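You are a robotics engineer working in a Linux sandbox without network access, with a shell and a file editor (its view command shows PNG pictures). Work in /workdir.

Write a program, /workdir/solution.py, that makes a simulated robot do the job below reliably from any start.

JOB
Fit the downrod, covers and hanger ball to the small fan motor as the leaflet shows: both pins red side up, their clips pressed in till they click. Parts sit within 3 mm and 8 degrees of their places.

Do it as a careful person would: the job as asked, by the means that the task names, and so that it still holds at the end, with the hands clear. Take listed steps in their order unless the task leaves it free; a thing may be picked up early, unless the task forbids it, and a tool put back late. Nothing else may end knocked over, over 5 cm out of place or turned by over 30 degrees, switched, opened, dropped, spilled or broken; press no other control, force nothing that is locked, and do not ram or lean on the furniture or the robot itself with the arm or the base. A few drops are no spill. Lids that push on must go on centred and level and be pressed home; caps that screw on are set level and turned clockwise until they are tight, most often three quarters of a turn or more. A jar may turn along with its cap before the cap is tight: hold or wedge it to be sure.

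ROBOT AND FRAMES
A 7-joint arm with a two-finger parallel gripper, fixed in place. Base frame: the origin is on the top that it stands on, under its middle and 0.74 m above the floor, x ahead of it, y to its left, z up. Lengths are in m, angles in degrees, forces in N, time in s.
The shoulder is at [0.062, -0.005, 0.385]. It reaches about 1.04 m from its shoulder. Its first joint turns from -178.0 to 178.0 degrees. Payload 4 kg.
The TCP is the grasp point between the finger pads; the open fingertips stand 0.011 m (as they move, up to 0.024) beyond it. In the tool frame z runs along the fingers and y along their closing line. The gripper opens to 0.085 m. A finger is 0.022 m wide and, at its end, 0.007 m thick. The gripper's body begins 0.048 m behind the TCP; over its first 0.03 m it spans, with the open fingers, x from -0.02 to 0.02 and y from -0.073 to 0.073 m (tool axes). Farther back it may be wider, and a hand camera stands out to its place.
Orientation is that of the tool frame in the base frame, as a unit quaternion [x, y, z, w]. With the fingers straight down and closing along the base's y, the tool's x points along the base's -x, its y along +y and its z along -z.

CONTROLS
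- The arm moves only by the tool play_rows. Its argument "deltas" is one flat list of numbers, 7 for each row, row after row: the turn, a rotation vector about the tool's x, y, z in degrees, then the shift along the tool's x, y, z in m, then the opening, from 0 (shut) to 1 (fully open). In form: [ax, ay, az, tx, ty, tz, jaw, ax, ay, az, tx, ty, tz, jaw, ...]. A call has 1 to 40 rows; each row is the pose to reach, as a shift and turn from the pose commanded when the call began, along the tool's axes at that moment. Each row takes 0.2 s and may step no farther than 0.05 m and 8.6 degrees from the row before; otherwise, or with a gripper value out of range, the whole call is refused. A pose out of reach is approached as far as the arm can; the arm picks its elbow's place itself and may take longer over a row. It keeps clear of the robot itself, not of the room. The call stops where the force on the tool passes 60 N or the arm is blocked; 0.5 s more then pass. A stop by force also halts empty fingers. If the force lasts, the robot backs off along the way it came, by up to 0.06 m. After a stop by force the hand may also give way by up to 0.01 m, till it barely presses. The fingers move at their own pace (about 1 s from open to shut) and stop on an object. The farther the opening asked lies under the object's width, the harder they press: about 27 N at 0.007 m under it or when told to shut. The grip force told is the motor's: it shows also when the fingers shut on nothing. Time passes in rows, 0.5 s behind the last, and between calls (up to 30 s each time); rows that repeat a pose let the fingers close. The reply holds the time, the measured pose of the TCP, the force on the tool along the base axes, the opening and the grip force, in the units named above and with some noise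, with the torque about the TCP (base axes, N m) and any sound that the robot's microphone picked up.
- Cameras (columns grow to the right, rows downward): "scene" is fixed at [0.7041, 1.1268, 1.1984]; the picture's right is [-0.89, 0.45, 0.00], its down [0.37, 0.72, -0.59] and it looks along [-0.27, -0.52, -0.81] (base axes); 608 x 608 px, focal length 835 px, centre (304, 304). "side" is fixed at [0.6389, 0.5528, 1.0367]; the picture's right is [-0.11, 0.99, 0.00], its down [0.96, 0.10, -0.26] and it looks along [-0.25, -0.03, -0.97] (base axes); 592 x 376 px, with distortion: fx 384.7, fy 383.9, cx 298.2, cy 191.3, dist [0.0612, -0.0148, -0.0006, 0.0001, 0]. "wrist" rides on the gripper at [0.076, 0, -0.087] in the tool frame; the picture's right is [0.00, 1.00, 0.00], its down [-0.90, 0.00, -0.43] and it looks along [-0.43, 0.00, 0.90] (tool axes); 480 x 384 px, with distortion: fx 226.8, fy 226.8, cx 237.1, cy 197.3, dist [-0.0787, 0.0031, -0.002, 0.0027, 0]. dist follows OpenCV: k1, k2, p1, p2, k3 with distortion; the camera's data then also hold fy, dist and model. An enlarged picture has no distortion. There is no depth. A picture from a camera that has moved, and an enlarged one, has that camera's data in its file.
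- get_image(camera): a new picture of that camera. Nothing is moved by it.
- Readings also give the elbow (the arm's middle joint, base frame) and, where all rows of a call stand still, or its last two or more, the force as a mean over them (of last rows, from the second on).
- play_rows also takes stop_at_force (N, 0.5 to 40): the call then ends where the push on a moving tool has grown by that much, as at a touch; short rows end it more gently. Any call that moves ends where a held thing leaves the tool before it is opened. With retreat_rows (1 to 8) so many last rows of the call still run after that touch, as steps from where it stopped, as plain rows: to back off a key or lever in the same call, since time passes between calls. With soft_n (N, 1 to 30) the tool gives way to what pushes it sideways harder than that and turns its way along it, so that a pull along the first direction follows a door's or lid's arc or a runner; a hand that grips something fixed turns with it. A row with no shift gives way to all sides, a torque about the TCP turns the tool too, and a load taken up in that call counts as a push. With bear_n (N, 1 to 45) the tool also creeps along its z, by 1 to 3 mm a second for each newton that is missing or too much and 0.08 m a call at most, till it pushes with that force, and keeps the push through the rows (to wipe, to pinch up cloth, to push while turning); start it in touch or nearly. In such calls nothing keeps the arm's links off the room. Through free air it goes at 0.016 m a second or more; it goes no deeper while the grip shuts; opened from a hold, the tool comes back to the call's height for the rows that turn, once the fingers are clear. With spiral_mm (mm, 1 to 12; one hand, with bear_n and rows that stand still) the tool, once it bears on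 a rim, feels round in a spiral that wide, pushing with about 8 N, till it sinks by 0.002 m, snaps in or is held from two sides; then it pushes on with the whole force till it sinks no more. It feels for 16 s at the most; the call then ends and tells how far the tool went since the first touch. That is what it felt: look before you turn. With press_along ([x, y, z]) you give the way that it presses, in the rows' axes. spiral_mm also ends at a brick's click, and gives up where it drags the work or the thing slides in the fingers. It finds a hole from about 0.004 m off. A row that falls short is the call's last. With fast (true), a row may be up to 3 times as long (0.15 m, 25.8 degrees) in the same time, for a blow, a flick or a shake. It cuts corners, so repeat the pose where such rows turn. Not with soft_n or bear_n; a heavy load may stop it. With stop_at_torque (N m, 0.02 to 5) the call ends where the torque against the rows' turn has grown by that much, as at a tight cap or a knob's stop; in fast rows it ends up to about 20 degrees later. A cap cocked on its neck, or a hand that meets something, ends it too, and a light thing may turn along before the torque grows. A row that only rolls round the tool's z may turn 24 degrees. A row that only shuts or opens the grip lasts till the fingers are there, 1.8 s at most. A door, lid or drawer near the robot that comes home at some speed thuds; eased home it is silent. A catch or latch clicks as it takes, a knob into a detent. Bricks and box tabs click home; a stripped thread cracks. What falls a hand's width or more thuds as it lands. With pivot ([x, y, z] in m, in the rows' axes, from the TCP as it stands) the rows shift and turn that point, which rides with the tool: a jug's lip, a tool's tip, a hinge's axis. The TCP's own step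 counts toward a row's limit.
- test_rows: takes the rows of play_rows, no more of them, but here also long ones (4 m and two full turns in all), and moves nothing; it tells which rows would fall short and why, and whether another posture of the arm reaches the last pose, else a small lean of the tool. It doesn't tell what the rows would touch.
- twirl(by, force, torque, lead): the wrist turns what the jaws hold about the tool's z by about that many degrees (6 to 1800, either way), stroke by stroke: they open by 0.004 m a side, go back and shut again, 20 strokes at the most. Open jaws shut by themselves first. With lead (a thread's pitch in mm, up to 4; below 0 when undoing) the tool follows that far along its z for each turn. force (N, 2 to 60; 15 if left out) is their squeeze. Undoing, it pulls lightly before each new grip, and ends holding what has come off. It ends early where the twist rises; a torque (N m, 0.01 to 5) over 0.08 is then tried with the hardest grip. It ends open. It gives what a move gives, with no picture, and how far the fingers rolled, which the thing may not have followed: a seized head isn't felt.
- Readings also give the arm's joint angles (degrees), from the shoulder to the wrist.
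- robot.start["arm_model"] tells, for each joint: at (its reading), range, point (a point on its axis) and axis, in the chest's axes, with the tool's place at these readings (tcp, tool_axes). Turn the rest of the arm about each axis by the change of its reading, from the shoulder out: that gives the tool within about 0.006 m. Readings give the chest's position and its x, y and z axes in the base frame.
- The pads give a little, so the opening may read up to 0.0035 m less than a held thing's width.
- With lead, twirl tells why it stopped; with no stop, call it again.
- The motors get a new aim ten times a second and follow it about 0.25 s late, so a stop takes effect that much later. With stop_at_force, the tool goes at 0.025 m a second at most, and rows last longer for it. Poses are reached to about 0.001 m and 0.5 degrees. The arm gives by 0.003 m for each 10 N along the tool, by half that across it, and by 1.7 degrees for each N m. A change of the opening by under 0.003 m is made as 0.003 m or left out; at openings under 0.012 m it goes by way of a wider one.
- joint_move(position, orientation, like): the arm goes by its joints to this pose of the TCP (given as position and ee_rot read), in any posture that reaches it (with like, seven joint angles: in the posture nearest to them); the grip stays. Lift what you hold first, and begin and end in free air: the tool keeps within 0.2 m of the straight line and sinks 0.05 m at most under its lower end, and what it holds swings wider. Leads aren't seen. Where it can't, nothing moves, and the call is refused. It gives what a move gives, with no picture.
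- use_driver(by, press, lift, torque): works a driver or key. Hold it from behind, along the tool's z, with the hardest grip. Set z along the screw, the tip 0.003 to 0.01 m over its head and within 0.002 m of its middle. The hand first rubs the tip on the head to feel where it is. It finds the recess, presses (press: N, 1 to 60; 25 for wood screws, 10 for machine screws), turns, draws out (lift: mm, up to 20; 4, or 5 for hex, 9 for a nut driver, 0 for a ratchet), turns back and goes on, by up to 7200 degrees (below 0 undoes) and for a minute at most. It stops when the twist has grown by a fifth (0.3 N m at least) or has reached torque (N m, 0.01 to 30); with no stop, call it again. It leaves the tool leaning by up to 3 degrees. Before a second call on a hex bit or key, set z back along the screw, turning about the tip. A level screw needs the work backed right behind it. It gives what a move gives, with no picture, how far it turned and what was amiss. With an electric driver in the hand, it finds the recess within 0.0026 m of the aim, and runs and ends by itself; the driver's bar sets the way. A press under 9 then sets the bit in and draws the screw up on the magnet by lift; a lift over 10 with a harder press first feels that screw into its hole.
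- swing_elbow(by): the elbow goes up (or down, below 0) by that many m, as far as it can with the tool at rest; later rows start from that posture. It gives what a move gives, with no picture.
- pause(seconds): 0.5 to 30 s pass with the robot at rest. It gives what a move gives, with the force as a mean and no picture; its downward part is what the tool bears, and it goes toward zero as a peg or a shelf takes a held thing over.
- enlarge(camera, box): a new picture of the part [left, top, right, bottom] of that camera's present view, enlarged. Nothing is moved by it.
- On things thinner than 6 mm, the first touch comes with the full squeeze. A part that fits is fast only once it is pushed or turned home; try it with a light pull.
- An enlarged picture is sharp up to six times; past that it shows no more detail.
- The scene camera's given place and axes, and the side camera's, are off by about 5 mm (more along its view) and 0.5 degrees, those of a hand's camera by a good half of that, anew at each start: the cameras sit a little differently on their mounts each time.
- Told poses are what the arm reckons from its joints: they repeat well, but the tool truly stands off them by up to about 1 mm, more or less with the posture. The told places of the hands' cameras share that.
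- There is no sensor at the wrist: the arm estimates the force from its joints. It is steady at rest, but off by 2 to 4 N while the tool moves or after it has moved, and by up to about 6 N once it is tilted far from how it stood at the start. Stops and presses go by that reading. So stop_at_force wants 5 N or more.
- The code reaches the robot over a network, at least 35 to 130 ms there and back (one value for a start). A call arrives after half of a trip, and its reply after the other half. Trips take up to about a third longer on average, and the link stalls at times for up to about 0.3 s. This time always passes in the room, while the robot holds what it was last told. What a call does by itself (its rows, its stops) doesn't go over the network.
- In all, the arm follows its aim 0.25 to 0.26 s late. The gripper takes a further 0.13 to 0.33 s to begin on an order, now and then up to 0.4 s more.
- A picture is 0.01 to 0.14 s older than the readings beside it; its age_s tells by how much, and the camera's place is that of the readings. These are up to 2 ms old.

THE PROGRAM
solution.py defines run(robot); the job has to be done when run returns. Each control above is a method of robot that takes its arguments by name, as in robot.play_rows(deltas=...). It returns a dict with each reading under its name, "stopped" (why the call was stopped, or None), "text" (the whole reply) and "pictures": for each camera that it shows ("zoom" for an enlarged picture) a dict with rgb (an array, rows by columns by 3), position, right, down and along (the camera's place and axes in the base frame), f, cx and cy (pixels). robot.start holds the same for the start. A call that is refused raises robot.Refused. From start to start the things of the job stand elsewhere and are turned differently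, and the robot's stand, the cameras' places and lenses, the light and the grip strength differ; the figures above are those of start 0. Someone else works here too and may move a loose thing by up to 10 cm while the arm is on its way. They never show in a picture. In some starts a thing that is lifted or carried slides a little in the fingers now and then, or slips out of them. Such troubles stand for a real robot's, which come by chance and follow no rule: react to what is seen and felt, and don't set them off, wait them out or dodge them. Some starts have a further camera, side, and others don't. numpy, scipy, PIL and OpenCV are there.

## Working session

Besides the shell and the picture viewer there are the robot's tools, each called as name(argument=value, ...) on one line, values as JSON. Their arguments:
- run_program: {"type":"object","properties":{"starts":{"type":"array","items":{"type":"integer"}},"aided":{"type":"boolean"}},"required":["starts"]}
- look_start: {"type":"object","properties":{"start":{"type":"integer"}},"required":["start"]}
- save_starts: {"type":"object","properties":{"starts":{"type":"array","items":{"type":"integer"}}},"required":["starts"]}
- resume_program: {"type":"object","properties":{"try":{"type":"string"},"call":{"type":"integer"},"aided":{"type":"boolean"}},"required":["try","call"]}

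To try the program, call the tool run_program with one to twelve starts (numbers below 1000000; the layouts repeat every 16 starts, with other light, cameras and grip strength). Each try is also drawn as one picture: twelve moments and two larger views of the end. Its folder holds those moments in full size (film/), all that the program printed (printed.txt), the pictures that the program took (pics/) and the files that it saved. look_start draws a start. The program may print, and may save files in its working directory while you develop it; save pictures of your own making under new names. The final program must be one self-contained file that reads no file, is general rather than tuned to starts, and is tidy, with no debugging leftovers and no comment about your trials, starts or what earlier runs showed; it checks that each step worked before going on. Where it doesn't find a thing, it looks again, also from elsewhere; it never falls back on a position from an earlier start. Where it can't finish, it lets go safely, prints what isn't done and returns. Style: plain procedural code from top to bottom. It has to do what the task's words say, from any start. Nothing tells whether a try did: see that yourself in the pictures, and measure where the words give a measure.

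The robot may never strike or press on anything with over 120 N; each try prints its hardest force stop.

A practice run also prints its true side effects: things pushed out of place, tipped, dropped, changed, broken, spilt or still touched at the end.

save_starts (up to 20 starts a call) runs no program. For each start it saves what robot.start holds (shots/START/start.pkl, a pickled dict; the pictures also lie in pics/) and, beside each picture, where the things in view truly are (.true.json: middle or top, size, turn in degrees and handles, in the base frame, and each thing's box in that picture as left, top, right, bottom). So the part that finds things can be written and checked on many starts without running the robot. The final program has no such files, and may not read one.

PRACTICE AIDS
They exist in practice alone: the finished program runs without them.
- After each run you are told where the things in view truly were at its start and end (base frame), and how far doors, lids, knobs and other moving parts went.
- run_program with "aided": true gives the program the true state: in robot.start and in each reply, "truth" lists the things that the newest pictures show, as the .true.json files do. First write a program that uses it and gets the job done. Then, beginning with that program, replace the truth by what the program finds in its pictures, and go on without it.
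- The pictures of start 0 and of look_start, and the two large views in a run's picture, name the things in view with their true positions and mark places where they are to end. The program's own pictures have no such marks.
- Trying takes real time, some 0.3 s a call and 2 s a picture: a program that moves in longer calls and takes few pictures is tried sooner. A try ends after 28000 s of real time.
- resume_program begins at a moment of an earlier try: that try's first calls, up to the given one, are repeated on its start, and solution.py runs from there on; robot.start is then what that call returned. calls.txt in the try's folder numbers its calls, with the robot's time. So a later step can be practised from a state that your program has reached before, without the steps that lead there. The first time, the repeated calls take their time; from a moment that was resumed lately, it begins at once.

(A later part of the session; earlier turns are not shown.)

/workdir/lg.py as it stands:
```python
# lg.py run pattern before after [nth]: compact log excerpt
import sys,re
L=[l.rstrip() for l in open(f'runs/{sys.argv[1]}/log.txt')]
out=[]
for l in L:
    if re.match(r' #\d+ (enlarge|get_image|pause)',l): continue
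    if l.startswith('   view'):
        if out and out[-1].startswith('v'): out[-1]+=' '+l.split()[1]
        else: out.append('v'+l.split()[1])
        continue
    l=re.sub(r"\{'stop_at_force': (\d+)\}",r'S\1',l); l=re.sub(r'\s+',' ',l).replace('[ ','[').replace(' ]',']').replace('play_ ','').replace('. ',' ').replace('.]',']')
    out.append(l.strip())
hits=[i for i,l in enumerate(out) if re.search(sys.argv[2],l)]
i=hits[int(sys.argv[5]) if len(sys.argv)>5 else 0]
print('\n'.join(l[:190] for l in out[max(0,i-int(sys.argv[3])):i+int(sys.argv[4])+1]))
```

```bash
cd /workdir && python3 lg.py 017_start137 "checkpoint rod" 0 90;  echo; python3 lg.py 017_start137 "checkpoint ball" 0 40
```

```text
==== checkpoint rod call 108
PLAN lower pin cpu 1 ('[20.9 0 16.8] [0 25 180]', 'cost -6', 'direct short 0 roll 0')
>> pick lower pin
#109 t 162.8 [0.3 -0.8 290.4] [0.8 -0.2 -180] F [0.6 -0.1 -0.2] w 24.5
#110 joint t 166.2 [-103.6 -214.8 249.1] [-75.4 24.9 -178.2] F [0.4 2.1 -0.7] w 24.5 [-11 56 0 51 -10 96 -20]
#111 t 168.4 [-103.1 -214.4 74.9] [-75.3 24.9 -178.3] F [-0.2 -0.9 -1.1] w 24.5
v52 53
OBSERVE ok ['lower pin'] [] 0.86 [[0.81, 1.0], [0.91, 1.0]] drift [-0.3 -0.4 -0.4] [-0 -0 0]
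lower pin change [-0.8 -1.1 -0.8] [0.3 -0.4 -1.9] now [-107.8 -193.3 12.1] [-75.6 -0.4 -0.4]
#115 S8 t 172.9 [-103.9 -213.6 43.2] [-75.7 24.8 179.6] F [0.6 0.5 -0.7] w 24.5
v54 55
OBSERVE ok ['lower pin'] [] 0.86 [[0.84, 1.0], [0.88, 0.33]] drift [-0.5 -0.5 -0.3] [-0 -0 0]
lower pin change [-0.1 0 0.1] [-0.3 -0.1 2.2] now [-107.7 -193.2 12.1] [-75.8 -0.5 1.8]
#119 S8 t 177.0 [-104.1 -213.3 28.5] [-75 24.6 -178.7] F [0.4 0 -0.7] w 24.5
#120 t 178.7 [-104.5 -213.3 28.3] [-74.8 24.9 -178.4] F [-0.1 -0.1 -0.4] w 12.0
>> lift lower pin
#121 t 181.7 [-104.8 -213.3 73.9] [-74.8 24.9 -178.4] F [-0.4 0.7 -0.9] w 8.0
TROUBLE the lower pin slipped out of the fingers
>> recover lower pin
#123 t 183.4 [-104.9 -213.2 73.6] [-74.8 24.9 -178.4] F [-0.4 0.8 -1] w 4.7 STOP row 1: the held thing left the tool; th
>> search
#124 t 185.3 [-105 -212.7 160.3] [-74.8 24.9 -178.4] F [-0.3 -0 -1.9] w 4.7
#125 joint t 188.1 [-148.4 -140 354.4] [-47.5 -9.7 -179.9] F [0.8 0.4 0.5] w 4.7 [-5 15 -2 100 1 56 0]
v56 57 58
LIKELIEST lower pin of 112 q 0.69 colour 0.88 [-92.7 -195 11.5] [-76.7 4.3 92.2] cpu 4
RECOGNISE lower pin True True [-94.2 -198.2 16.5] [-81 -6.6 -90] cpu 5
PLAN lower pin cpu 0 None
PLAN lower pin cpu 1 ('[20.9 0 20.1] [0 25 180]', 'cost 6', 'direct short 0 roll 0')
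>> pick lower pin
#133 t 211.6 [-148.4 -140.1 354.2] [-47.5 -10.2 -179.8] F [1.5 0.4 -0] w 24.0
#134 joint t 217.1 [-55.3 -175.8 159.9] [-174.7 18.5 -174.7] F [1.9 0.1 0.1] w 24.0 [0 40 8 105 -41 26 -90]
#135 t 218.5 [-55.6 -176 84.1] [-174.7 18.5 -174.7] F [1.2 -0.2 -1.2] w 24.0
v59 60
OBSERVE ok ['lower pin'] [] 0.70 [[0.7, 1.0], [0.69, 1.0]] drift [-0.8 0.1 -0.6] [0 -0 0]
lower pin change [2 -1 -1.9] [-0.7 -0.5 -3.5] now [-39 -180.3 15.5] [-177.9 -6.7 2]
#139 S8 t 223.6 [-58.2 -179.5 51.7] [-177.2 18.2 -177.7] F [0.4 -0.7 -1.5] w 24.0
v61 62
OBSERVE ok ['lower pin'] [] 0.71 [[0.74, 0.98], [0.68, 1.0]] drift [-0.9 0.2 -0.6] [0 -0 0]
lower pin change [-0.5 -0.2 0] [0 -0.6 -1.2] now [-38.5 -180.1 15.5] [-177.9 -7.3 0.7]
#143 S8 t 228.5 [-57.5 -180.6 37.7] [-177.6 17.5 -179.1] F [0.3 0.8 -0.4] w 24.0
#144 t 230.4 [-57.5 -180.4 37.6] [-177.6 17.7 -179.5] F [0.5 -0.2 -0.6] w 12.0
>> lift lower pin
#145 t 233.5 [-57.3 -180.3 82.5] [-177.5 17.7 -179.5] F [-0 0.3 -1.8] w 2.5 STOP row 12: the held thing left the tool; t
TROUBLE the lower pin slipped out of the fingers
>> recover lower pin
#146 t 235.9 [-57.2 -180.4 132.7] [-177.6 17.8 -179.3] F [1.1 1.3 -1] w 4.5
>> search
#147 joint t 241.4 [-61.8 -145.4 353.7] [-40.8 -10 179.9] F [1.1 0.4 -0] w 4.5 [2 23 -2 88 1 59 -1]
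v63 64 65
LIKELIEST lower pin of 112 q 0.88 colour 0.91 [-33.3 -205.6 9.9] [-157.5 5.4 -177.9] cpu 3
RECOGNISE lower pin True True [-9.8 -198.5 20] [177.5 90 78.5] cpu 4
PLAN lower pin cpu 0 None
PLAN lower pin cpu 0 None
PLAN lower pin cpu 35 ('[11.5 0 -26.2] [-180 0 0]', 'cost 6', 'place [87.3 -125.9 17.2] [62.5 5.4 -177.9]')
>> pick lower pin
#155 t 290.0 [-61.8 -145.6 353.7] [-40.8 -10 179.9] F [0.8 0.3 0.2] w 24.5
#156 joint t 294.6 [-47.4 -208.9 79.8] [22.6 -5.4 178] F [0.8 0.1 -1.5] w 24.5 [-4 55 -3 85 -3 36 72]
v66 67
OBSERVE ok ['lower pin'] [] 0.89 [[0.9, 0.87], [0.87, 1.0]] drift [0.2 0.6 0.1] [0 0 -0]
lower pin change [0.6 1.9 0.7] [0.1 -0 -0.8] now [-34.5 -204.1 9.1] [-157.6 5.4 -178.7]
#160 S8 t 299.3 [-48.1 -208.2 49] [22.6 -5.2 178.5] F [2 1.1 -0.5] w 24.5
v68 69
OBSERVE ok ['lower pin'] [] 0.89 [[0.88, 0.87], [0.9, 0.95]] drift [0.1 1 0.3] [-0 0 -0]
lower pin change [0.1 0.1 0.4] [0.2 -0.4 -0.4] now [-34.6 -204 8.6] [-157.8 5.8 -179.2]
#164 S8 t 303.7 [-49.3 -209.5 33.3] [22.4 -5.8 179.4] F [1.3 1.6 0.4] w 24.5
#165 t 305.0 [-49.4 -209.4 33.2] [21.9 -5.8 179.5] F [0.7 1.7 -0.3] w 12.0
>> lift lower pin
#166 t 308.0 [-49.5 -209.1 78.8] [21.9 -5.8 179.5] F [0.4 0.2 -0.7] w 12.0
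v70 71
OBSERVE ok ['lower pin'] [] 0.86 [[0.91, 0.86], [0.8, 0.89]] drift [0 1.1 0.4] [-0 0 -0]
lower pin change [1.3 0 0.6] [-0.1 2.4 0.1] now [-34.6 -204.3 52.7] [-158 3.4 -179.3]
>> lay_down lower pin
#170 t 311.5 [-49.2 -209.2 160.1] [21.9 -5.8 179.5] F [0.6 0.6 -2] w 12.0
#171 joint t 320.6 [94.6 -112.9 159.7] [-117.2 -7.8 178.1] F [0.6 -0.4 -0] w 12.0 [21 57 3 60 6 65 -94]
#172 t 322.0 [95.4 -112.4 86.8] [-117.2 -7.8 178.1] F [2.3 1.4 -0.1] w 12.0
v72 73
OBSERVE ok ['lower pin'] [] 0.89 [[0.9, 0.86], [0.87, 0.83]] drift [-0.4 -0.3 0.1] [0 -0 0]
lower pin change [0.3 0.1 0.6] [0.3 0.2 -0.1] now [88.5 -125.9 61.6] [62.5 5.2 -178.2]
#176 S6 t 326.2 [93.8 -112.4 47.9] [-117.2 -8.1 177.7] F [1.2 0.1 -0.2] w 12.0
#177 S6 t 327.7 [95 -113.7 42.5] [-117.2 -8 177.6] F [0.9 0.4 -0.1] w 12.0
>> let_go lower pin
#178 t 328.9 [94.8 -113.7 42.5] [-117.2 -8.1 177.7] F [0.9 0.4 0.1] w 24.0
#179 t 331.3 [95.3 -112.9 92.7] [-117.2 -8 177.6] F [2.1 0.9 0.1] w 24.0
#180 joint t 337.2 [89 -146 171.1] [-31.9 -10.2 -179.9] F [0.6 0.6 -1.1] w 24.0 [12 50 -1 75 1 45 0]
v74 75
LIKELIEST lower pin of 16 q 0.94 colour 0.96 [89.8 -127.3 18.3] [61.4 -7 179.8] cpu 1
RECOGNISE lower pin True True [87.5 -126.5 17.2] [62.5 5.3 -177.7] cpu 2
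PLAN lower pin cpu 0 None
PLAN lower pin cpu 0 None
PLAN lower pin cpu 30 ('[-26.1 -0 -24] [180 -35 0]', 'cost 58', 'place [80 -140 20] [177.5 90 122.5]')
>> pick lower pin

==== checkpoint ball call 628
PLAN upper pin cpu 0 None
PLAN upper pin cpu 7 ('[11.5 21.7 -0] [0 0 90]', 'cost -12', 'place [-81.9 -155.8 16.1] [-96.7 4.3 92.2]')
>> pick upper pin
#629 t 1073.4 [-0.4 -0 297.7] [-9 -0.7 179.5] F [0.8 2.1 -0.3] w 23.5
#630 joint t 1076.5 [-92.2 -208.6 219.2] [-76.6 4.4 -177.7] F [1.5 1.1 -1.5] w 23.5 [-6 42 -1 80 -4 61 -25]
#631 t 1078.5 [-92.3 -208.4 77] [-76.5 4.4 -177.7] F [1.6 0.4 -0.5] w 23.5
v247 248
OBSERVE ok ['upper pin'] [] 0.90 [[0.85, 1.0], [0.94, 1.0]] drift [-0.1 -0.2 -0.2] [0 -0 -0]
upper pin change [-0.7 0.2 0.3] [3.5 2 22.9] now [-93.2 -194.4 11.7] [-74.8 0.7 115.1]
PLAN upper pin cpu 0 None
PLAN upper pin cpu 56 None
PLAN upper pin cpu 0 None
PLAN upper pin cpu 49 None
TROUBLE there is no way to take the upper pin
#635 S15 t 1112.7 [-92.3 -208.5 137.2] [-76.5 4.2 -177.7] F [2.4 0 -0.7] w 23.5
END real 2127
```

```bash
cd /workdir && python3 lg.py 017_start132 "PLAN lower clip" 0 150
```

```text
PLAN lower clip cpu 6 ('[-0 26.8 49] [90 32 180]', 'cost 26', 'direct short 0 roll 0')
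>> pick lower clip
#257 t 319.1 [65.5 -0.3 251.1] [-0.2 24.5 179.9] F [1.5 2.2 0.5] w 24.5
#258 joint t 325.4 [-185.8 -111.1 249.9] [-179.7 25 -179.9] F [-0.3 1.1 -0] w 24.5 [-43 22 -27 123 -27 28 -93]
#259 t 327.5 [-186.1 -110.9 109.3] [179.9 25 180] F [-1.6 0 0.8] w 24.5
v129 130
OBSERVE ok ['lower clip'] [] 0.95 [[0.91, 0.79], [0.99, 0.79]] drift [-0.2 -0.3 0] [0 -0 0]
lower clip change [-1.2 -0.3 -0.1] [-0.3 2.2 -0.8] now [-146.2 -114.7 13.6] [-0.3 2.2 -0.8]
#263 t 330.4 [-185.5 -110.9 109.7] [-180 25 -180] F [-2.6 0.6 1.6] w 13.3
#264 t 335.5 [-186.2 -110.4 220.1] [179.9 25 -179.9] F [-0.6 -0.5 -1.6] w 13.3
#265 joint t 342.1 [-142.3 -86.9 219.9] [91.3 32.5 -177.2] F [1.8 0.9 0.8] w 13.3 [55 31 39 127 -144 -20 -99]
#266 t 343.8 [-142.2 -87.1 106.8] [91.3 32.6 -177.3] F [-0.2 1.8 0.5] w 13.3
v131 132
OBSERVE ok ['lower clip'] [] 0.93 [[0.88, 0.79], [0.98, 0.79]] drift [-0 -0.2 -0] [-0 -0 0]
lower clip change [0.2 -0.1 0] [0.1 0.1 0.2] now [-146 -114.8 13.6] [-0.2 2.2 -0.6]
#270 S8 t 348.5 [-143.1 -87.4 76.6] [91.3 32.6 -177.3] F [0.9 1.4 0.9] w 13.3
v133 134
OBSERVE ok ['lower clip'] [] 0.92 [[0.87, 0.79], [0.97, 0.75]] drift [-0 -0.2 -0] [-0 -0 0]
lower clip change [-0 -0.1 0.1] [-0.2 0 0.1] now [-146 -114.9 13.7] [-0.4 2.3 -0.5]
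#274 S8 t 353.2 [-143.3 -87.9 61.8] [90.8 32.6 -177.3] F [0.4 1.4 0.4] w 13.3
#275 t 354.6 [-143.4 -88 61.9] [90.8 32.6 -177.3] F [0.4 1.5 0.4] w 1.4
>> lift lower clip
#276 t 357.7 [-144.2 -88.8 106.8] [90.8 32.6 -177.3] F [1.7 0.4 0.2] w 1.4
v135 136
OBSERVE ok ['lower clip'] [] 0.96 [[0.95, 0.27], [0.97, 0.88]] drift [0 -0.2 0.1] [-0 0 0]
lower clip change [0.3 0.1 -0.3] [0.6 -0 0.3] now [-146.2 -115.7 58.7] [0 2.3 -0.2]
>> bring_in lower clip
v137
shows [-30 0 44] True
STATIONS lower clip [[-30.0, 0.0, 44.0], [0.0, 0.0, 24.0]]
#280 t 361.3 [-144.1 -88.5 189.7] [90.8 32.5 -177.3] F [1.6 0.1 0.1] w 1.4
#281 joint t 364.2 [-51.2 24.9 189.9] [89.7 32.3 179.8] F [-0.4 0.9 1.2] w 1.4 [46 36 1 116 -128 -41 -134]
#282 t 365.3 [-51.2 25 188.7] [89.8 32.2 179.8] F [-0.6 0.6 1.1] w 1.4
v138 139
OBSERVE ok ['lower clip', 'lower pin', 'rod'] ['motor'] 0.97 [[0.94, 0.29], [0.99, 0.61]] drift [-0.4 2.4 -0.4] [0 0 -0.1]
lower clip change [-0 0.2 -1.2] [-0.1 0.1 0.2] now [-48.4 -1.7 140.1] [0.4 -0.2 0.3] misfit [44 28 0.3]
lower pin change [0.2 0.4 -0.1] [-0.6 -0.2 0.9] now [16.2 -0.6 106.2] [0.6 -0.6 1] misfit [-0 0.8 1.2]
rod change [0.4 0.1 0.2] [0 -0.1 -0] now [0.2 -0.2 90.7] [-0.3 0.5 0.2] misfit [-0.3 0.4 0.8]
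#286 S8 t 370.4 [-22.1 26.3 168.7] [89.7 32.7 179.9] F [0.1 1.2 -0.5] w 1.4
v140 141
OBSERVE ok ['lower clip', 'lower pin', 'rod'] ['motor'] 0.94 [[0.94, 0.29], [0.0, 0.0]] drift [-0.8 2.9 0.4] [0 0 -0.1]
lower clip change [-0.2 -0 -0] [-0.5 0 0] now [-19.3 -1.4 119.7] [-0.1 -0.1 -0.2] misfit [23.4 1.2 0.6]
lower pin change [-0.1 -0.1 0.1] [0 0.2 -0.4] now [16.1 -0.7 106.3] [0.6 -0.4 0.6] misfit [-0.1 0.8 0.7]
rod change [0.2 -0.1 0.1] [0.1 -0.1 -0.1] now [0.4 -0.3 90.8] [-0.2 0.4 0.1] misfit [-0.2 0.3 0.7]
#290 S8 t 373.3 [-23.7 26.3 166.2] [90.7 32.7 -179.4] F [-0.6 0.4 0.1] w 1.4
v142 143
OBSERVE ok ['lower clip', 'lower pin', 'rod'] ['motor'] 0.94 [[0.94, 0.29], [0.0, 0.0]] drift [-1 2.9 0.9] [0 -0 -0]
lower clip change [-0.2 -0 -0] [-0.6 -0 0] now [-20.9 -1.7 116.9] [0.3 0.4 -0.2] misfit [20.4 1.1 0.5]
lower pin change [0.2 0 0.2] [-0.4 0.1 0] now [16.3 -0.7 106.5] [0.2 -0.2 0.6] misfit [0.1 0.6 0.7]
rod change [0.1 -0 0] [0.1 -0.1 -0] now [0.4 -0.3 90.8] [-0.2 0.3 0.1] misfit [-0.2 0.3 0.6]
#294 S8 t 376.3 [-23.5 26.8 164.4] [90.3 32.2 179.9] F [-0.7 0 -0.5] w 1.4
v144 145
OBSERVE ok ['lower clip', 'lower pin', 'rod'] ['motor'] 0.95 [[0.95, 0.29], [0.0, 0.0]] drift [-1.1 3 1] [0 -0.1 -0]
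lower clip change [-0.2 -0 -0] [-0.6 0 0] now [-20.2 -0.9 114.6] [0.3 -0.1 0.2] misfit [17.9 0.2 0.3]
lower pin change [0 0 0.1] [-0.3 0.2 0] now [16.3 -0.7 106.5] [-0.1 -0 0.7] misfit [0.1 0.5 0.8]
rod change [0.1 -0 0] [0 -0 -0] now [0.5 -0.4 90.8] [-0.1 0.3 0.1] misfit [-0.2 0.3 0.6]
#298 S8 t 379.1 [-23.5 27 161.4] [90.9 32.7 180] F [0.9 0.4 0.2] w 1.4
>> click_home lower clip
>> find_hole lower clip
#299 S6 t 382.4 [-23.6 27.3 152] [90.7 32.5 179.8] F [-1.3 1.9 -1.3] w 1.4
v146 147
OBSERVE ok ['lower clip', 'lower pin', 'rod'] ['motor'] 0.93 [[0.93, 0.23], [0.0, 0.0]] drift [-0.5 2.9 0.8] [0.1 -0 -0.1]
lower clip change [-0.3 -0 -0] [-0.6 0.2 0] now [-20.3 -0.3 102.3] [0.6 0.1 -0] misfit [6 0.2 0.2]
lower pin change [-0.2 -0.1 -0.2] [-0.3 -0.4 -0.4] now [16.2 -0.8 106.4] [-0.4 -0.4 0.2] misfit [-0 0.7 0.9]
rod change [0.1 -0 0] [-0 -0 -0] now [0.5 -0.4 90.9] [-0.2 0.2 0.1] misfit [-0.1 0.4 0.6]
>> press_down lower clip
#303 t 385.4 [-23.5 27.2 150.7] [90.7 32.5 179.8] F [0 1 -0.7] w 1.4
#304 t 386.5 [-23.4 27 148.8] [90.7 32.5 179.8] F [1.1 2 0.2] w 1.4
#305 t 387.5 [-24.2 26.7 147.6] [90.7 32.5 179.8] F [1.1 0.6 0.7] w 1.4
#306 t 388.6 [-24.2 26.7 146.4] [90.7 32.5 179.8] F [1 0.1 0.8] w 1.4
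#307 t 389.6 [-23.9 26.8 146] [90.6 32.6 179.9] F [1.1 0.8 2.2] w 1.4
#308 t 390.6 [-23.2 26.9 145.7] [90.6 32.7 179.9] F [0.4 1.6 3.7] w 1.4
#309 t 391.7 [-23.7 27.2 145.2] [90.7 32.7 179.8] F [0.6 2 4.9] w 1.4
#310 t 392.7 [-23.2 27.8 144.8] [90.7 32.7 179.8] F [0.6 3.7 7.3] w 1.4
#311 t 393.9 [-23.3 27.7 144] [90.7 32.8 179.8] F [0.2 4.7 8.1] w 1.4
#312 t 395.2 [-23.3 27 143.5] [90.7 32.8 179.8] F [0.4 4.9 9.1] w 1.4
#313 t 396.2 [-24 27.3 142.3] [90.7 32.7 179.6] F [0.6 4.9 8] w 1.4
#314 t 397.3 [-23.4 27.3 140.8] [90.7 32.5 179.6] F [0.1 6.2 9.2] w 1.4 {'heard': 'snap'}
#315 t 398.5 [-23.4 27.3 140.9] [90.6 32.6 179.9] F [0.2 2.6 2.2] w 1.4
#316 t 399.3 [-23.7 27.3 140.9] [90.6 32.6 179.8] F [1.7 2.8 2.2] w 1.4
>> roll_upright lower clip
v148 149
OBSERVE ok ['lower clip', 'lower pin', 'rod'] ['motor'] 0.74 [[0.74, 0.29], [0.0, 0.0]] drift [-0.3 2.8 1.3] [0 -0 -0]
lower clip change [0.2 -0 0] [-0.3 -0.2 -0] now [-20 -0.3 90.7] [1 -0.4 -0.1] misfit [-5.5 0.7 0.7]
lower pin change [-0.2 0.7 0.4] [0.2 -0.6 -3.1] now [15.9 -0.1 106.7] [-0.2 -1 -2.9] misfit [-0.3 0.5 3.1]
rod change [-0 -0 0] [-0 0 0] now [0.5 -0.4 90.9] [-0.2 0.2 0.1] misfit [-0.1 0.3 0.7]
v150 151
LIKELIEST lower clip of 36 q 0.83 colour 1.00 [-0 -12.4 -1] [-0.4 -0.2 -18.2] cpu 1
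SLID? lower clip True
v152 153
OBSERVE ok ['lower clip', 'lower pin', 'rod'] ['motor'] 0.82 [[0.9, 0.23], [0.62, 0.12]] drift [-0.5 2.9 1.5] [0 -0 -0]
lower clip change [-0 0.1 -0] [0 -0 0.1] now [-19.8 -12.9 89.5] [0.6 -0.6 -18.1] misfit [-6.7 13.1 18.1]
lower pin change [-0.1 0 -0.1] [0.1 0.1 -0.2] now [15.9 -0 106.6] [-0.1 -0.9 -3] misfit [-0.3 0.6 3.2]
rod change [0 -0 -0] [-0 0.1 0] now [0.5 -0.4 90.9] [-0.2 0.3 0.1] misfit [-0.1 0.3 0.7]
#324 S8 t 406.9 [-23.8 24.1 143.1] [90.8 27.6 179.8] F [0.4 2.3 2.8] w 1.4
v154 155
OBSERVE ok ['lower clip', 'lower pin', 'rod'] ['motor'] 0.87 [[0.91, 0.23], [0.59, 0.08]] drift [-0.3 2.9 0.7] [0 -0 -0]
lower clip change [-0.2 0 0.1] [-0.2 0.1 0] now [-19.9 -10.8 89] [0.5 -0.5 -13.3] misfit [-7.4 10.7 13.3]
lower pin change [0.3 0 0.1] [0.3 0.1 2.4] now [16.2 0 106.8] [0.2 -0.9 -0.7] misfit [-0 0.5 1.1]
rod change [0 0 -0] [0 0.1 0] now [0.5 -0.4 90.9] [-0.2 0.4 0.1] misfit [-0.1 0.4 0.7]
#328 S8 t 411.5 [-24 21.1 145.1] [90.9 22.7 179.9] F [0 2.8 3.8] w 1.4
v156 157
OBSERVE ok ['lower clip', 'lower pin', 'rod'] ['motor'] 0.84 [[0.89, 0.24], [0.73, 0.09]] drift [-0.3 2.7 0.3] [0.1 0 -0.1]
lower clip change [-0.1 0.1 0] [-0 0.1 0] now [-20 -8.9 88.7] [0.6 -0.4 -8.3] misfit [-7.5 8.8 8.3]
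lower pin change [-0.4 -0 -0.1] [0 -0.1 4.7] now [15.7 -0 106.6] [0.2 -1 4.1] misfit [-0.5 0.6 4.2]
rod change [0 0.1 -0] [0.3 -0 1.2] now [0.6 -0.4 90.9] [0 0.3 1.3] misfit [-0.1 0.4 1.4]
#332 S8 t 416.1 [-23.5 20.9 146.7] [91.1 19 179.6] F [-1 7.5 2.4] w 1.4
v158 159
OBSERVE ok ['lower clip', 'lower pin', 'rod'] ['motor'] 0.81 [[0.81, 0.24], [0.0, 0.0]] drift [-0.3 2.7 0.5] [0.1 0.1 -0.1]
lower clip change [-0.5 -0 -0] [-0.3 0.4 -0] now [-19.8 -5.6 88.4] [0.5 -0.4 -4.5] misfit [-7 6.1 4.5]
lower pin change [-1.6 -0.6 -0.8] [-1.1 -0.1 1.6] now [14.2 -0.5 105.8] [-0.9 -0.9 5.7] misfit [-2 1.2 5.9]
rod change [0.1 0.5 0] [0.5 -0.7 2] now [0.6 0.1 90.9] [0.5 -0.4 3.3] misfit [-0.1 0.8 3.3]
#336 S8 t 420.3 [-23.7 22 144.7] [90.9 22.5 179.9] F [1.1 3.2 1.3] w 1.4
>> let_go lower clip
#337 t 421.7 [-24.4 20.8 143.5] [90.5 22.5 179.8] F [-0.1 1.3 -0.4] w 5.4
#338 t 424.1 [-25.1 39.6 189.8] [90.4 22.5 179.6] F [-0.4 1.4 -0.7] w 6.1
v160 161
OBSERVE ok ['lower clip', 'lower pin', 'rod'] ['motor'] 0.89 [[0.89, 0.79], [0.0, 0.0]] drift [-0.6 2.6 0.4] [0.1 0.2 -0.1]
lower clip change [0.6 -0.1 0.3] [1 -0.1 1.1] now [-19.7 -8 87.9] [1.2 -0.1 -6.9] misfit [-8.5 7.8 7]
lower pin change [2 0.5 0.4] [1.1 1 -14.4] now [16.2 -0.1 106.3] [0.3 -0.1 -8.7] misfit [-0 0.8 8.7]
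rod change [-0.2 -0.2 -0] [-0.5 1.2 2.3] now [0.4 -0.1 90.8] [0.1 0.9 5.7] misfit [-0.2 0.6 5.7]
PLAN lower pin cpu 2 ('[20.9 0 20.1] [0 25 180]', 'cost 6', 'direct short 0 roll 0')
>> pick lower pin
#342 t 430.6 [-25 39.6 189.7] [90.5 22.5 179.8] F [-0.6 1.4 -0.7] w 24.1
#343 t 437.1 [-24.5 39.5 280.4] [90.3 22.4 179.7] F [1.6 0.6 0.7] w 24.1
#344 joint t 451.6 [37.2 10 280.2] [-3.8 24.4 170.3] F [2.2 1.3 0.7] w 24.1 [12 64 -64 54 -123 -112 165]
#345 t 453.4 [36.3 9.6 170] [-3.9 24.5 170.3] F [0.8 -0.1 0.9] w 24.1
v162 163
OBSERVE ok ['lower pin', 'rod'] ['motor'] 0.83 [[0.73, 0.63], [0.87, 0.62]] drift [2.1 -0.4 -0.6] [-0.1 0 0.1]
lower pin change [-0.1 -0.4 0.2] [1.7 0.1 -7.1] now [16.1 -0.5 106.5] [1.9 0.3 -15.8] misfit [-0.1 0.5 15.9]
rod change [-0.1 0.7 0] [1.1 -0.2 -4.2] now [0.3 0.6 90.9] [1.2 0.5 1.5] misfit [-0.1 1.2 1.8]
#349 S8 t 459.8 [34.6 10.2 139.9] [-5.6 24.5 162.6] F [1.3 1.8 0.3] w 24.1
v164 165
OBSERVE ok ['lower pin', 'rod'] ['motor'] 0.78 [[0.68, 0.59], [0.87, 0.38]] drift [2.5 -0.4 -1.1] [-0.1 0 0.1]
lower pin change [-1 0.3 -0.5] [0.5 -0 0.8] now [15.1 -0.4 105.9] [2.4 0.4 -14.9] misfit [-1.1 1.1 15.1]
rod change [-0 -0.2 0] [0.7 -0.2 -1] now [0.3 0.4 90.9] [1.8 0.4 0.5] misfit [-0.1 1 1.5]
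#353 S8 t 464.8 [34.3 5.3 124.6] [-4.8 24.4 163.2] F [0.7 0.3 2.2] w 24.1
#354 t 466.0 [34.3 5.4 124.5] [-4.5 24.4 163.1] F [1.2 0.5 2.1] w 11.9
>> roll_upright lower pin
v166 167
OBSERVE ok ['lower pin', 'rod'] ['motor'] 0.76 [[0.78, 0.61], [0.58, 0.04]] drift [2.4 -0.5 -1] [-0.2 0 0.1]
lower pin change [0.2 0.1 -0.1] [0.8 0.3 -0.1] now [15.1 -0.3 106.2] [3.3 0.8 -15.1] misfit [-1.2 0.8 15.4]
rod change [-0.1 -0.3 0] [-0.9 -0.1 0] now [0.2 0.1 90.9] [0.9 0.3 0.5] misfit [-0.1 0.7 0.8]
#358 S8 t 470.4 [34.5 0.7 124.9] [1.5 25.7 178.2] F [2.1 1.4 1.8] w 11.9
v168 169
OBSERVE ok ['lower pin', 'rod'] ['motor'] 0.80 [[0.79, 0.59], [0.0, 0.0]] drift [2.5 -0.5 -1] [-0.2 -0 0.1]
lower pin change [0.1 0.1 -0.2] [0.6 0.3 -0.4] now [14.8 -0.6 105.9] [3 1 -1.9] misfit [-1.4 1.1 3.4]
rod change [-0 -0.1 0] [-0.7 -0 0] now [0.2 -0 90.9] [0.3 0.2 0.5] misfit [-0.1 0.6 0.5]
>> slide_home lower pin
#362 {'stop_at_force': 7.0} t 474.4 [34.5 0.7 124.9] [1.4 25.6 178] F [1.9 1.9 1.7] w 11.9
v170 171
```

```bash
cd /workdir && for s in 128 129 130 131 132 133 134 135 136 137 140 143; do echo "=== $s"; grep -E "DONE" runs/017_start$s/log.txt | grep -E "clip|pin" | cut -c1-120; done; grep -E "RECOGNISE|LIKELIEST" runs/017_start133/log.txt | head -20
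```

```text
=== 128
DONE lower pin [-0.1  0.4  2.9] [ 15.9   0.  106.6] [-0.1  0.2  2.9]
DONE lower clip [0.1 0.3 0.2] [-20.1   0.3  96.4] [-0.3  0.1  0.1]
=== 129
DONE lower pin [0.3 0.2 1.2] [ 16.4  -0.1 106.8] [ 0.2  0.2 -1.1]
DONE lower clip [-0.1  0.2  3.5] [-20.2  -0.2  96.6] [-3.5  0.  -0.7]
DONE upper pin [-0.   0.7  1.8] [ 14.3   1.4 225.2] [ 0.2  0.6 -1.5]
DONE upper clip [0.1 0.2 1.6] [-21.5   0.8 215.6] [ 1.9 -0.1  0.1]
=== 130
DONE lower pin [0.  0.6 1.4] [ 15.   -0.2 106.5] [-0.7  0.5  0.9]
DONE lower clip [-0.2  0.8  2.1] [-20.7  -0.9  96.7] [-0.7  0.6 -1.8]
DONE upper pin [0.2 0.9 1.4] [ 18.1  -0.2 225.8] [-0.8  0.7  1. ]
DONE upper clip [0.  0.2 1.3] [-11.8  -0.3 216.9] [-1.5  0.2 -0.6]
=== 131
DONE lower pin [0.6 0.2 0.9] [ 16.6  -0.5 107.1] [ 0.3  0.2 -0.1]
DONE lower clip [-0.8  1.2  5.6] [-19.7   1.   95.9] [-2.2 -1.4  5.2]
DONE upper pin [0.1 0.9 1. ] [ 14.   -0.4 226.5] [-0.4 -0.7 -0.4]
DONE upper clip [0.9 0.6 4.2] [-22.5  -1.7 216.8] [-1.   0.2 -3. ]
=== 132
DONE lower pin [-0.2  0.8  0.9] [ 16.   -1.  106.4] [ 1.2 -0.4  0.1]
DONE lower pin [-1.4  1.7  1.6] [ 14.1  -0.5 105.3] [ 1.  -0.1 -1.5]
DONE lower clip [-7.5  7.4  7. ] [-19.7  -8.   87.9] [ 1.2 -0.1 -6.9]
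=== 133
DONE lower pin [-0.5  0.8  1.5] [ 15.8  -0.1 106.2] [-0.4 -0.5  1.3]
DONE lower clip [0.3 0.3 1.6] [-20.   -0.2  96.8] [-1.3 -0.  -0.9]
=== 134
DONE lower pin [-0.5  1.   1.8] [ 16.1  -0.9 106. ] [-0.4 -0.6  1.7]
DONE lower clip [-4.2  1.2  2.4] [-19.5  -2.1  92.5] [-2.4 -0.3  0.2]
DONE upper pin [0.3 0.4 1.5] [ 15.3  -1.6 225.9] [-2.5  0.   1.5]
DONE upper clip [0.4 0.7 1. ] [-21.4  -0.3 216.1] [-0.2 -0.3  1.1]
=== 135
DONE lower pin [0.5 0.2 0.9] [ 16.6  -0.3 107. ] [0.4 0.4 0.1]
DONE lower clip [0.8 0.7 0.9] [-20.   -0.3  96.9] [-1.1  0.3 -0.5]
DONE upper pin [1.  0.4 2.5] [ 13.2  -0.4 226.8] [ 1.1 -0.8 -2.3]
DONE upper clip [0.2 0.5 0.7] [-22.5  -0.4 216.8] [ 1.1 -0.8  0.5]
=== 136
DONE lower pin [0.6 0.5 0.2] [ 16.1   0.2 106.6] [ 0.4  0.1 -0.2]
DONE lower clip [-0.1  0.6  1.2] [-20.7   0.1  96.3] [-0.2 -0.7 -0.7]
DONE upper pin [0.3 0.4 0.6] [ 15.7   0.7 226.1] [-0.5 -0.1  0.6]
DONE upper clip [-0.7  1.   3.1] [-20.    1.2 216. ] [ 1.7 -0.9  0.5]
=== 137
DONE lower pin [0.5 0.4 0.3] [ 16.9  -0.5 106.9] [ 0.3  0.3 -0.1]
DONE lower clip [0.7 0.3 0.9] [-19.9   0.   97. ] [-0.   0.4  0.7]
=== 140
DONE lower pin [-0.   0.7  1.5] [ 14.9   0.  106.4] [ 0.5  0.4 -0.7]
DONE lower clip [-0.2  0.4  4.3] [-21.2  -0.8  96.6] [ 3.2  0.6 -1.6]
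DONE upper pin [-0.1  0.7  1.7] [ 15.5   1.2 225.7] [ 1.2  0.4 -1.4]
DONE upper clip [0.8 2.5 7. ] [-21.6  -1.4 216.4] [-5.4 -0.1 -3.4]
=== 143
DONE lower pin [-0.1  0.5  1.4] [ 16.2   0.3 106.6] [ 0.1  0.1 -1.2]
DONE lower clip [-0.1  0.3  3.3] [-20.1  -0.   96.5] [-3.8 -0.3 -0.6]
DONE upper pin [0.2 0.4 2.1] [ 16.9   0.1 226.7] [ 0.  -0.3  2.1]
DONE upper clip [0.1 0.1 2. ] [-19.3  -0.1 216.7] [-1.2  0.1 -0.2]
LIKELIEST cover of 4 q 0.86 colour 0.99 [350.4 -94.    8.8] [-44.9  -0.1   0. ] cpu 1
RECOGNISE cover True False [351.1 -93.5   9. ] [-44.9  -0.   -0. ] cpu 1
LIKELIEST rod of 1 q 0.98 colour 1.00 [175.8  65.1   8.7] [23.8 -0.1 -0.2] cpu 0
RECOGNISE rod True None [175.  65.   9.] [25.  0.  0.] cpu 1
LIKELIEST ball of 48 q 0.94 colour 0.97 [275.9  55.6   9.5] [150.1  -0.   -0.1] cpu 2
RECOGNISE ball True False [275.3  55.9   9. ] [-32.9  -0.   -0. ] cpu 2
LIKELIEST lower pin of 28 q 0.94 colour 0.92 [237.1 109.8   9.6] [-12.1  -5.7  -0.9] cpu 2
RECOGNISE lower pin True False [240.5 108.7  16.5] [-8.9 -6.6 -0. ] cpu 2
LIKELIEST upper pin of 28 q 0.82 colour 0.91 [238.  106.5  18.8] [-9.5  2.2  1.3] cpu 2
RECOGNISE upper pin True False [240.5 108.7  16.5] [-8.9 -6.6 -0. ] cpu 3
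LIKELIEST canopy of 1 q 0.92 colour 1.00 [-230.    62.5    8.7] [-44.9   0.2   0. ] cpu 0
RECOGNISE canopy True False [-228.9   61.4    9. ] [-44.9  -0.   -0. ] cpu 0
LIKELIEST ring of 1 q 0.94 colour 1.00 [-400.3   -7.9   -0. ] [-44.9  -0.2  -0.1] cpu 0
RECOGNISE ring True False [-396.2  -10.7    9. ] [-44.9  -0.   -0. ] cpu 0
LIKELIEST lower pin of 36 q 0.85 colour 0.87 [-0.5 -0.1 -0.7] [-0.1  0.4 -0.6] cpu 2
LIKELIEST lower pin of 16 q 0.91 colour 0.97 [  82.2 -156.1   16.4] [-85.2  -6.6   0.6] cpu 2
RECOGNISE lower pin True True [  81.9 -155.9   16.2] [-85.1  -6.6   0.1] cpu 3
LIKELIEST lower pin of 36 q 0.85 colour 0.90 [-0.5 -0.  -0.1] [-0.1  0.6 -0.2] cpu 3
LIKELIEST canopy of 36 q 0.83 colour 1.00 [-0.2 -0.   0.2] [0.  0.1 0.1] cpu 2
LIKELIEST upper pin of 112 q 0.91 colour 0.95 [ 179.7 -203.7    7.4] [-33.4  10.4 -88.8] cpu 5
```

```bash
cd /workdir && cat ov.py; rm -f v/a.png; python3 ov.py 017_start132 4 420 "lower clip,lower pin" 139 146 148 150 152 153 158 160 162 163 170 171 && echo ok
```

```text
# ov.py run cols width names ids... : saved views with the outlines of the named things as believed when the picture was taken
import sys
from dev import *
run,cols,w,names=sys.argv[1],int(sys.argv[2]),int(sys.argv[3]),[n.replace('_',' ') for n in sys.argv[4].split(',') if n!='-']
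ims=[]
for n in sys.argv[5:]:
    v=view(run,int(n)); B={k:dict(T=T,held=h,shape=SHAPES[k.split()[-1]]) for k,(T,h) in v['things'].items()}
    ims.append(draw(v,[B[k] for k in names if k in B],scale=min(w/v['rgb'].shape[1],0.8*w/v['rgb'].shape[0]),others=list(B.values())))
tile(ims,cols,'v/a.png'); print('ok')
ok
ok
```

View /workdir/v/a.png

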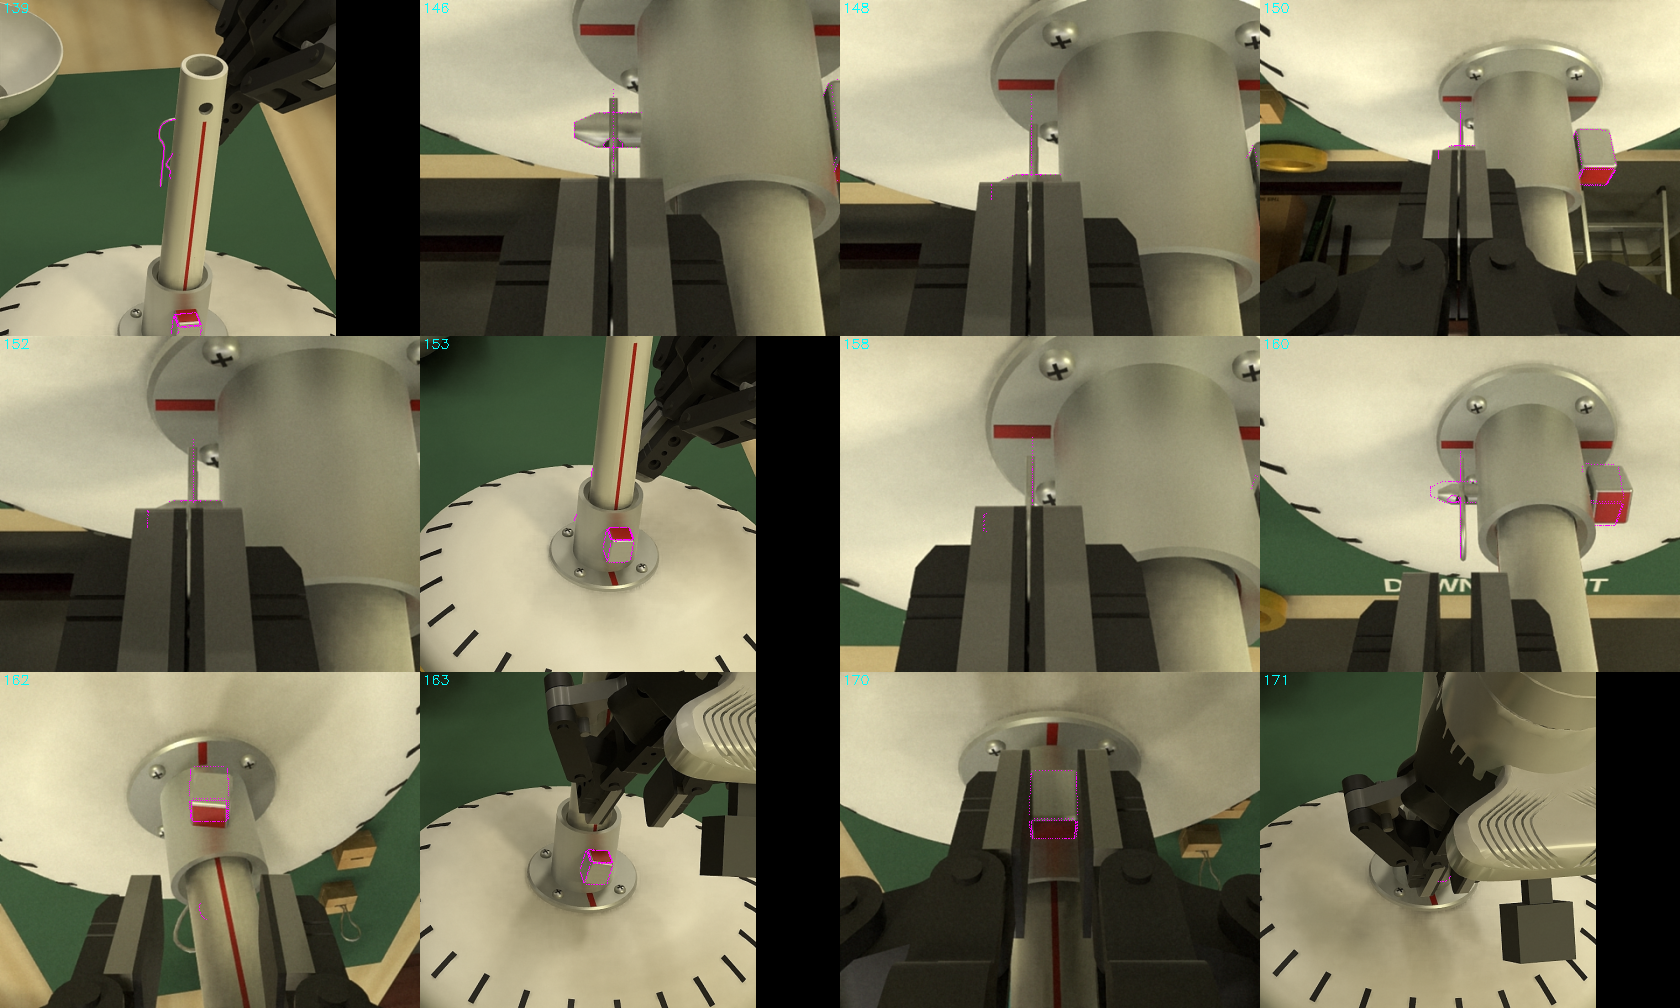

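```bash
cd /workdir && python3 lg.py 017_start130 "slide_home upper pin" 8 120 | grep -v -E "^(v[0-9]|rod change|ball change)" | cut -c1-170
```

```text
#489 S8 t 779.8 [79.5 -3.2 246] [179.2 -1.6 -178.7] F [2.3 0.3 -1.6] w 11.9
OBSERVE ok ['upper pin', 'ball', 'rod'] [] 0.84 [[0.85, 1.0], [0.83, 0.71]] drift [-0.6 0.1 -0] [0 -0.2 0]
upper pin change [-0 0 0] [0 0.1 0.6] now [67.5 -1.8 225.3] [-0.6 1.6 0.7] misfit [48.1 0.5 0.6]
#493 S8 t 783.7 [77.5 -2.4 247] [179.1 -0.9 -178.2] F [1.4 0.8 -1.8] w 11.9
>> slide_home upper pin
#494 {'stop_at_force': 7.0} t 785.5 [70.2 -2.4 246.7] [179.1 -0.9 -178.2] F [2.9 0.6 -0.4] w 11.9
OBSERVE ok ['upper pin', 'ball', 'rod'] [] 0.80 [[0.82, 0.95], [0.77, 0.62]] drift [-1.1 0.2 0.1] [0 -0.2 -0]
upper pin change [0 0 0] [0 0.1 0.3] now [58.6 -1.5 225.7] [-0.6 1 0.5] misfit [39.8 0.3 0.3]
#498 {'stop_at_force': 7.0} t 790.0 [62.7 -2.5 247.7] [179.1 -0.9 -178.2] F [2.8 2 0.6] w 11.9
OBSERVE ok ['upper pin', 'ball', 'rod'] [] 0.83 [[0.86, 0.93], [0.8, 0.63]] drift [-3.7 0.1 0.1] [0 -0.3 -0]
upper pin change [0 -0 -0.1] [0 0.2 -0.4] now [53.7 -1.4 226.4] [-0.6 1 0.1] misfit [38.5 2.3 2.9]
#502 S15 t 794.3 [66.4 -2.3 247.1] [179.1 -0.9 -178.2] F [0.6 0.7 -0.6] w 11.9
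#503 t 795.2 [67.4 -2.1 248.1] [179.1 -0.9 -178.2] F [2.4 0.2 -1.5] w 11.9
#504 {'stop_at_force': 7.5} t 797.3 [57.1 -2.3 247.9] [179.1 -0.9 -178.2] F [2.1 -0.1 -0.5] w 11.9
OBSERVE ok ['upper pin', 'ball', 'rod'] [] 0.78 [[0.8, 0.92], [0.76, 0.54]] drift [-2.2 0.2 0.3] [0 -0.3 -0]
upper pin change [-0.1 -0.1 0.2] [-0.3 -0.1 -0.5] now [46.8 -1 226.7] [-0.9 0.9 -0.4] misfit [29.4 0.7 1.7]
#508 {'stop_at_force': 7.5} t 802.4 [49.4 -2.2 247.5] [179.1 -0.9 -178.2] F [0.4 0.7 -1.8] w 11.9
OBSERVE ok ['upper pin', 'ball', 'rod'] [] 0.82 [[0.89, 0.89], [0.75, 0.43]] drift [-2 0.4 0.3] [0.1 -0.4 -0]
upper pin change [0 -0 0.1] [-0.1 0.3 -0.7] now [38.5 -1.2 226.3] [-1 1.2 -1.1] misfit [21.1 0.9 2.3]
#512 {'stop_at_force': 7.5} t 807.6 [41.2 -2.4 247.8] [179.1 -0.9 -178.2] F [1.6 1.1 -0.7] w 11.9
OBSERVE ok ['upper pin', 'ball', 'rod'] [] 0.86 [[0.93, 0.71], [0.76, 0.26]] drift [-2 0.2 0.5] [0.1 -0.4 -0.1]
upper pin change [-0.6 0.1 0.6] [0.1 2.3 0.8] now [30 -1 227.1] [-1 3.5 -0.3] misfit [12.7 0.6 4]
#516 {'stop_at_force': 7.5} t 813.0 [33.6 -1.7 247.3] [179.1 -0.9 -178.2] F [2.1 0.6 -1.1] w 11.9
OBSERVE ok ['upper pin', 'ball', 'rod'] [] 0.92 [[0.9, 0.57], [0.95, 0.21]] drift [-1.8 0.4 0.5] [0.1 -0.4 -0.1]
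upper pin change [0.3 -0 -0.5] [0 -2.7 0.4] now [22.3 -0.7 226.3] [-0.9 0.7 0.1] misfit [4.9 0.5 1.3]
#520 {'stop_at_force': 7.5} t 818.2 [27.2 -1.5 247.7] [179.1 -0.9 -178.2] F [1.7 -0.7 -0.4] w 11.9
OBSERVE ok ['upper pin', 'ball', 'rod'] [] 0.88 [[0.89, 0.53], [0.87, 0.27]] drift [-2.2 0.4 0.7] [0.1 -0.4 -0.1]
upper pin change [0.4 -0 -0.5] [-0.2 0.6 -0.2] now [16.7 -0.4 225.9] [-1.2 1.4 -0.1] misfit [0.3 1 2.5]
>> let_go upper pin
#524 t 822.8 [27.4 -1.5 247.7] [179.1 -0.9 -178.2] F [1.4 -0.7 -0.9] w 24.1
#525 t 825.2 [27.6 -1.9 298.1] [179.2 -0.9 -178.2] F [1.3 0.7 -3] w 24.1
OBSERVE ok ['upper pin', 'ball', 'rod'] [] 0.83 [[0.76, 0.62], [0.9, 0.36]] drift [-1.6 0.4 0.5] [0 -0.4 -0.1]
upper pin change [1.3 0.2 -0] [0.4 -0.7 1.1] now [18.1 -0.2 225.8] [-0.8 0.7 1] misfit [0.2 0.9 1.4]
DONE upper pin [0.2 0.9 1.4] [18.1 -0.2 225.8] [-0.8 0.7 1]
==== checkpoint upper pin call 528
PLAN upper clip cpu 4 ('[-0 5 57] [90 0 180]', 'cost 0', 'direct short 0 roll 0')
>> pick upper clip
#529 joint t 838.0 [-194.5 -72.6 220.4] [89.9 25 179.8] F [0.3 -0.6 1] w 24.1 [-14 74 0 17 -25 96 -77]
#530 t 839.9 [-204 -69.5 108.2] [90 25.1 -180] F [1.3 1 -0.8] w 24.1
OBSERVE ok ['upper clip'] [] 0.87 [[0.77, 0.79], [0.96, 0.79]] drift [0 -0.4 0] [0 0 0]
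upper clip change [0.2 -0.2 -0.1] [0.4 1.4 0.3] now [-204.8 -114.6 13.6] [0.4 1.4 0.3]
#534 t 843.0 [-203.9 -69.7 109] [90 25.1 -180] F [0.9 1.2 -2.4] w 12.9
#535 joint t 845.0 [-202.2 -109.6 115.5] [90.4 -0.4 -178.6] F [1.6 1.3 -1.3] w 12.9 [0 71 1 38 -1 70 -88]
OBSERVE ok ['upper clip'] [] 0.90 [[0.86, 0.77], [0.95, 0.77]] drift [-0.9 -0.1 -0.4] [0 -0 -0]
upper clip change [0.1 0.6 -0.6] [1.7 1.1 -0.4] now [-204.7 -114 13] [2.1 2.5 -0]
#539 S8 t 849.7 [-202 -109.7 85] [91.9 -0 -177.6] F [1 0.8 -1.3] w 12.9
OBSERVE ok ['upper clip'] [] 0.89 [[0.91, 0.77], [0.88, 0.62]] drift [-1.1 -0.2 -0.5] [0 -0 -0]
upper clip change [0.2 -0.2 -0.3] [0.3 -0.2 -0.1] now [-204.5 -114.2 12.7] [2.4 2.3 -0.1]
#543 S8 t 854.5 [-202.7 -108.8 68.7] [92.4 -0.1 -177.6] F [1.8 0.2 0.2] w 12.9
#544 t 856.1 [-203.2 -108.6 69.1] [92.7 0.4 -177.7] F [2.5 -0.3 0.4] w 1.4
>> lift upper clip
#545 t 859.1 [-208.2 -108 123.5] [92.7 0.3 -176.4] F [-0.7 -0.3 7.1] w 0.0
TROUBLE the upper clip slipped out of the fingers
>> recover upper clip
#546 t 860.0 [-204.3 -108.5 115.2] [92.8 0.3 -177.5] F [2.7 0.4 0.5] w 0.0 STOP row 1: the held thing left the tool; th
>> inspect_pin upper pin
#547 t 861.3 [-204 -108.7 129.5] [92.8 0.3 -177.6] F [2 -0.6 -0.3] w 0.0
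#548 joint t 865.5 [34 -0.9 320.2] [-0.1 0.2 179.8] F [1.4 0.7 -2.1] w 0.0 [4 29 29 88 -15 67 -152]
OBSERVE ok ['ball', 'rod'] [] 0.89 [[0.87, 0.69], [0.89, 1.0]] drift [-3 -1.7 -0.4] [0 -0.1 0.1]
LIKELIEST upper pin of 72 q 0.87 colour 0.98 [22.9 -0.5 226.9] [0.5 -0.2 -5.4] cpu 4
>> search
#554 joint t 881.1 [-159 -108.8 353.8] [179 -9.9 -179.8] F [2.1 0.5 -1.7] w 0.0 [-2 44 -2 51 1 75 0]
LIKELIEST upper clip of 1 q 0.63 colour 1.00 [-137.7 -111.9 14.4] [-4.5 -9 1.3] cpu 0
RECOGNISE upper clip False None [-145 -114.4 13.7] [0 0 -0] cpu 0
LIKELIEST upper clip of 1 q 0.92 colour 1.00 [-197.9 -117.6 15.9] [1.2 -2 0.8] cpu 0
RECOGNISE upper clip True None [-205 -114.4 13.7] [0 0 -0] cpu 0
PLAN upper clip cpu 4 ('[-0 5 57] [90 0 180]', 'cost 0', 'direct short 0 roll 0')
>> pick upper clip
#564 joint t 893.1 [-198.9 -73.7 110.9] [91.5 24.7 -179.9] F [1.1 -0.6 -0.6] w 0.0 [-14 81 -1 20 -23 86 -72]
OBSERVE ok ['upper clip'] [] 0.87 [[0.79, 0.75], [0.94, 0.82]] drift [-0.1 -1.4 -0] [0 -0 0]
upper clip change [0.9 -0.1 -0.5] [-1.1 2.3 -0.9] now [-197 -117.7 15.4] [0.2 0.4 -0.1]
#568 t 896.5 [-198.9 -73.7 111] [91.4 25.2 180] F [0.2 -0.4 -1.1] w 12.9
#569 joint t 898.5 [-196 -112.6 117.2] [90.1 0.2 -179.5] F [2.6 -0.4 -1.3] w 12.9 [0 70 1 38 -1 71 -89]
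OBSERVE ok ['upper clip'] [] 0.79 [[0.57, 0.82], [0.94, 0.82]] drift [-0 -0.2 -0] [0 -0 -0]
upper clip change [-0.1 -0 -0.4] [0.3 0.1 -0.2] now [-197.1 -117.7 15] [0.5 0.5 -0.3]
#573 S8 t 903.3 [-197 -113.1 87.3] [90.5 0.3 -179.5] F [1.1 -0.1 -1.1] w 12.9
OBSERVE ok ['upper clip'] [] 0.90 [[0.86, 0.81], [0.94, 0.62]] drift [0.3 -1.1 0.2] [0 0 -0]
upper clip change [0.8 -0.1 -0.3] [1.4 -0.2 0.1] now [-196.3 -117.8 14.8] [1.9 0.3 -0.2]
#577 S8 t 908.0 [-195.7 -113.7 72] [92.1 0.2 180] F [2.4 -0.1 0.3] w 12.9
#578 t 909.2 [-195.6 -113.7 72] [92.1 0.2 180] F [2.4 -0.1 0.3] w 1.4
>> lift upper clip
#579 t 912.3 [-195.5 -113.9 116.6] [92.1 0.2 180] F [1.2 -0.3 -1.5] w 1.4
OBSERVE ok ['upper clip'] [] 0.81 [[0.83, 0.24], [0.8, 0.65]] drift [0.2 -1.2 0.3] [0 0 -0]
upper clip change [-0 -0.4 -0.5] [0 -0 -0.5] now [-196.2 -117.6 58.8] [2.1 0.1 -0.6]
LIKELIEST upper clip of 36 q 0.81 colour 1.00 [0.1 0 -0.3] [0.1 0.1 -0.1] cpu 2
SLID? upper clip False
>> bring_in upper clip
```

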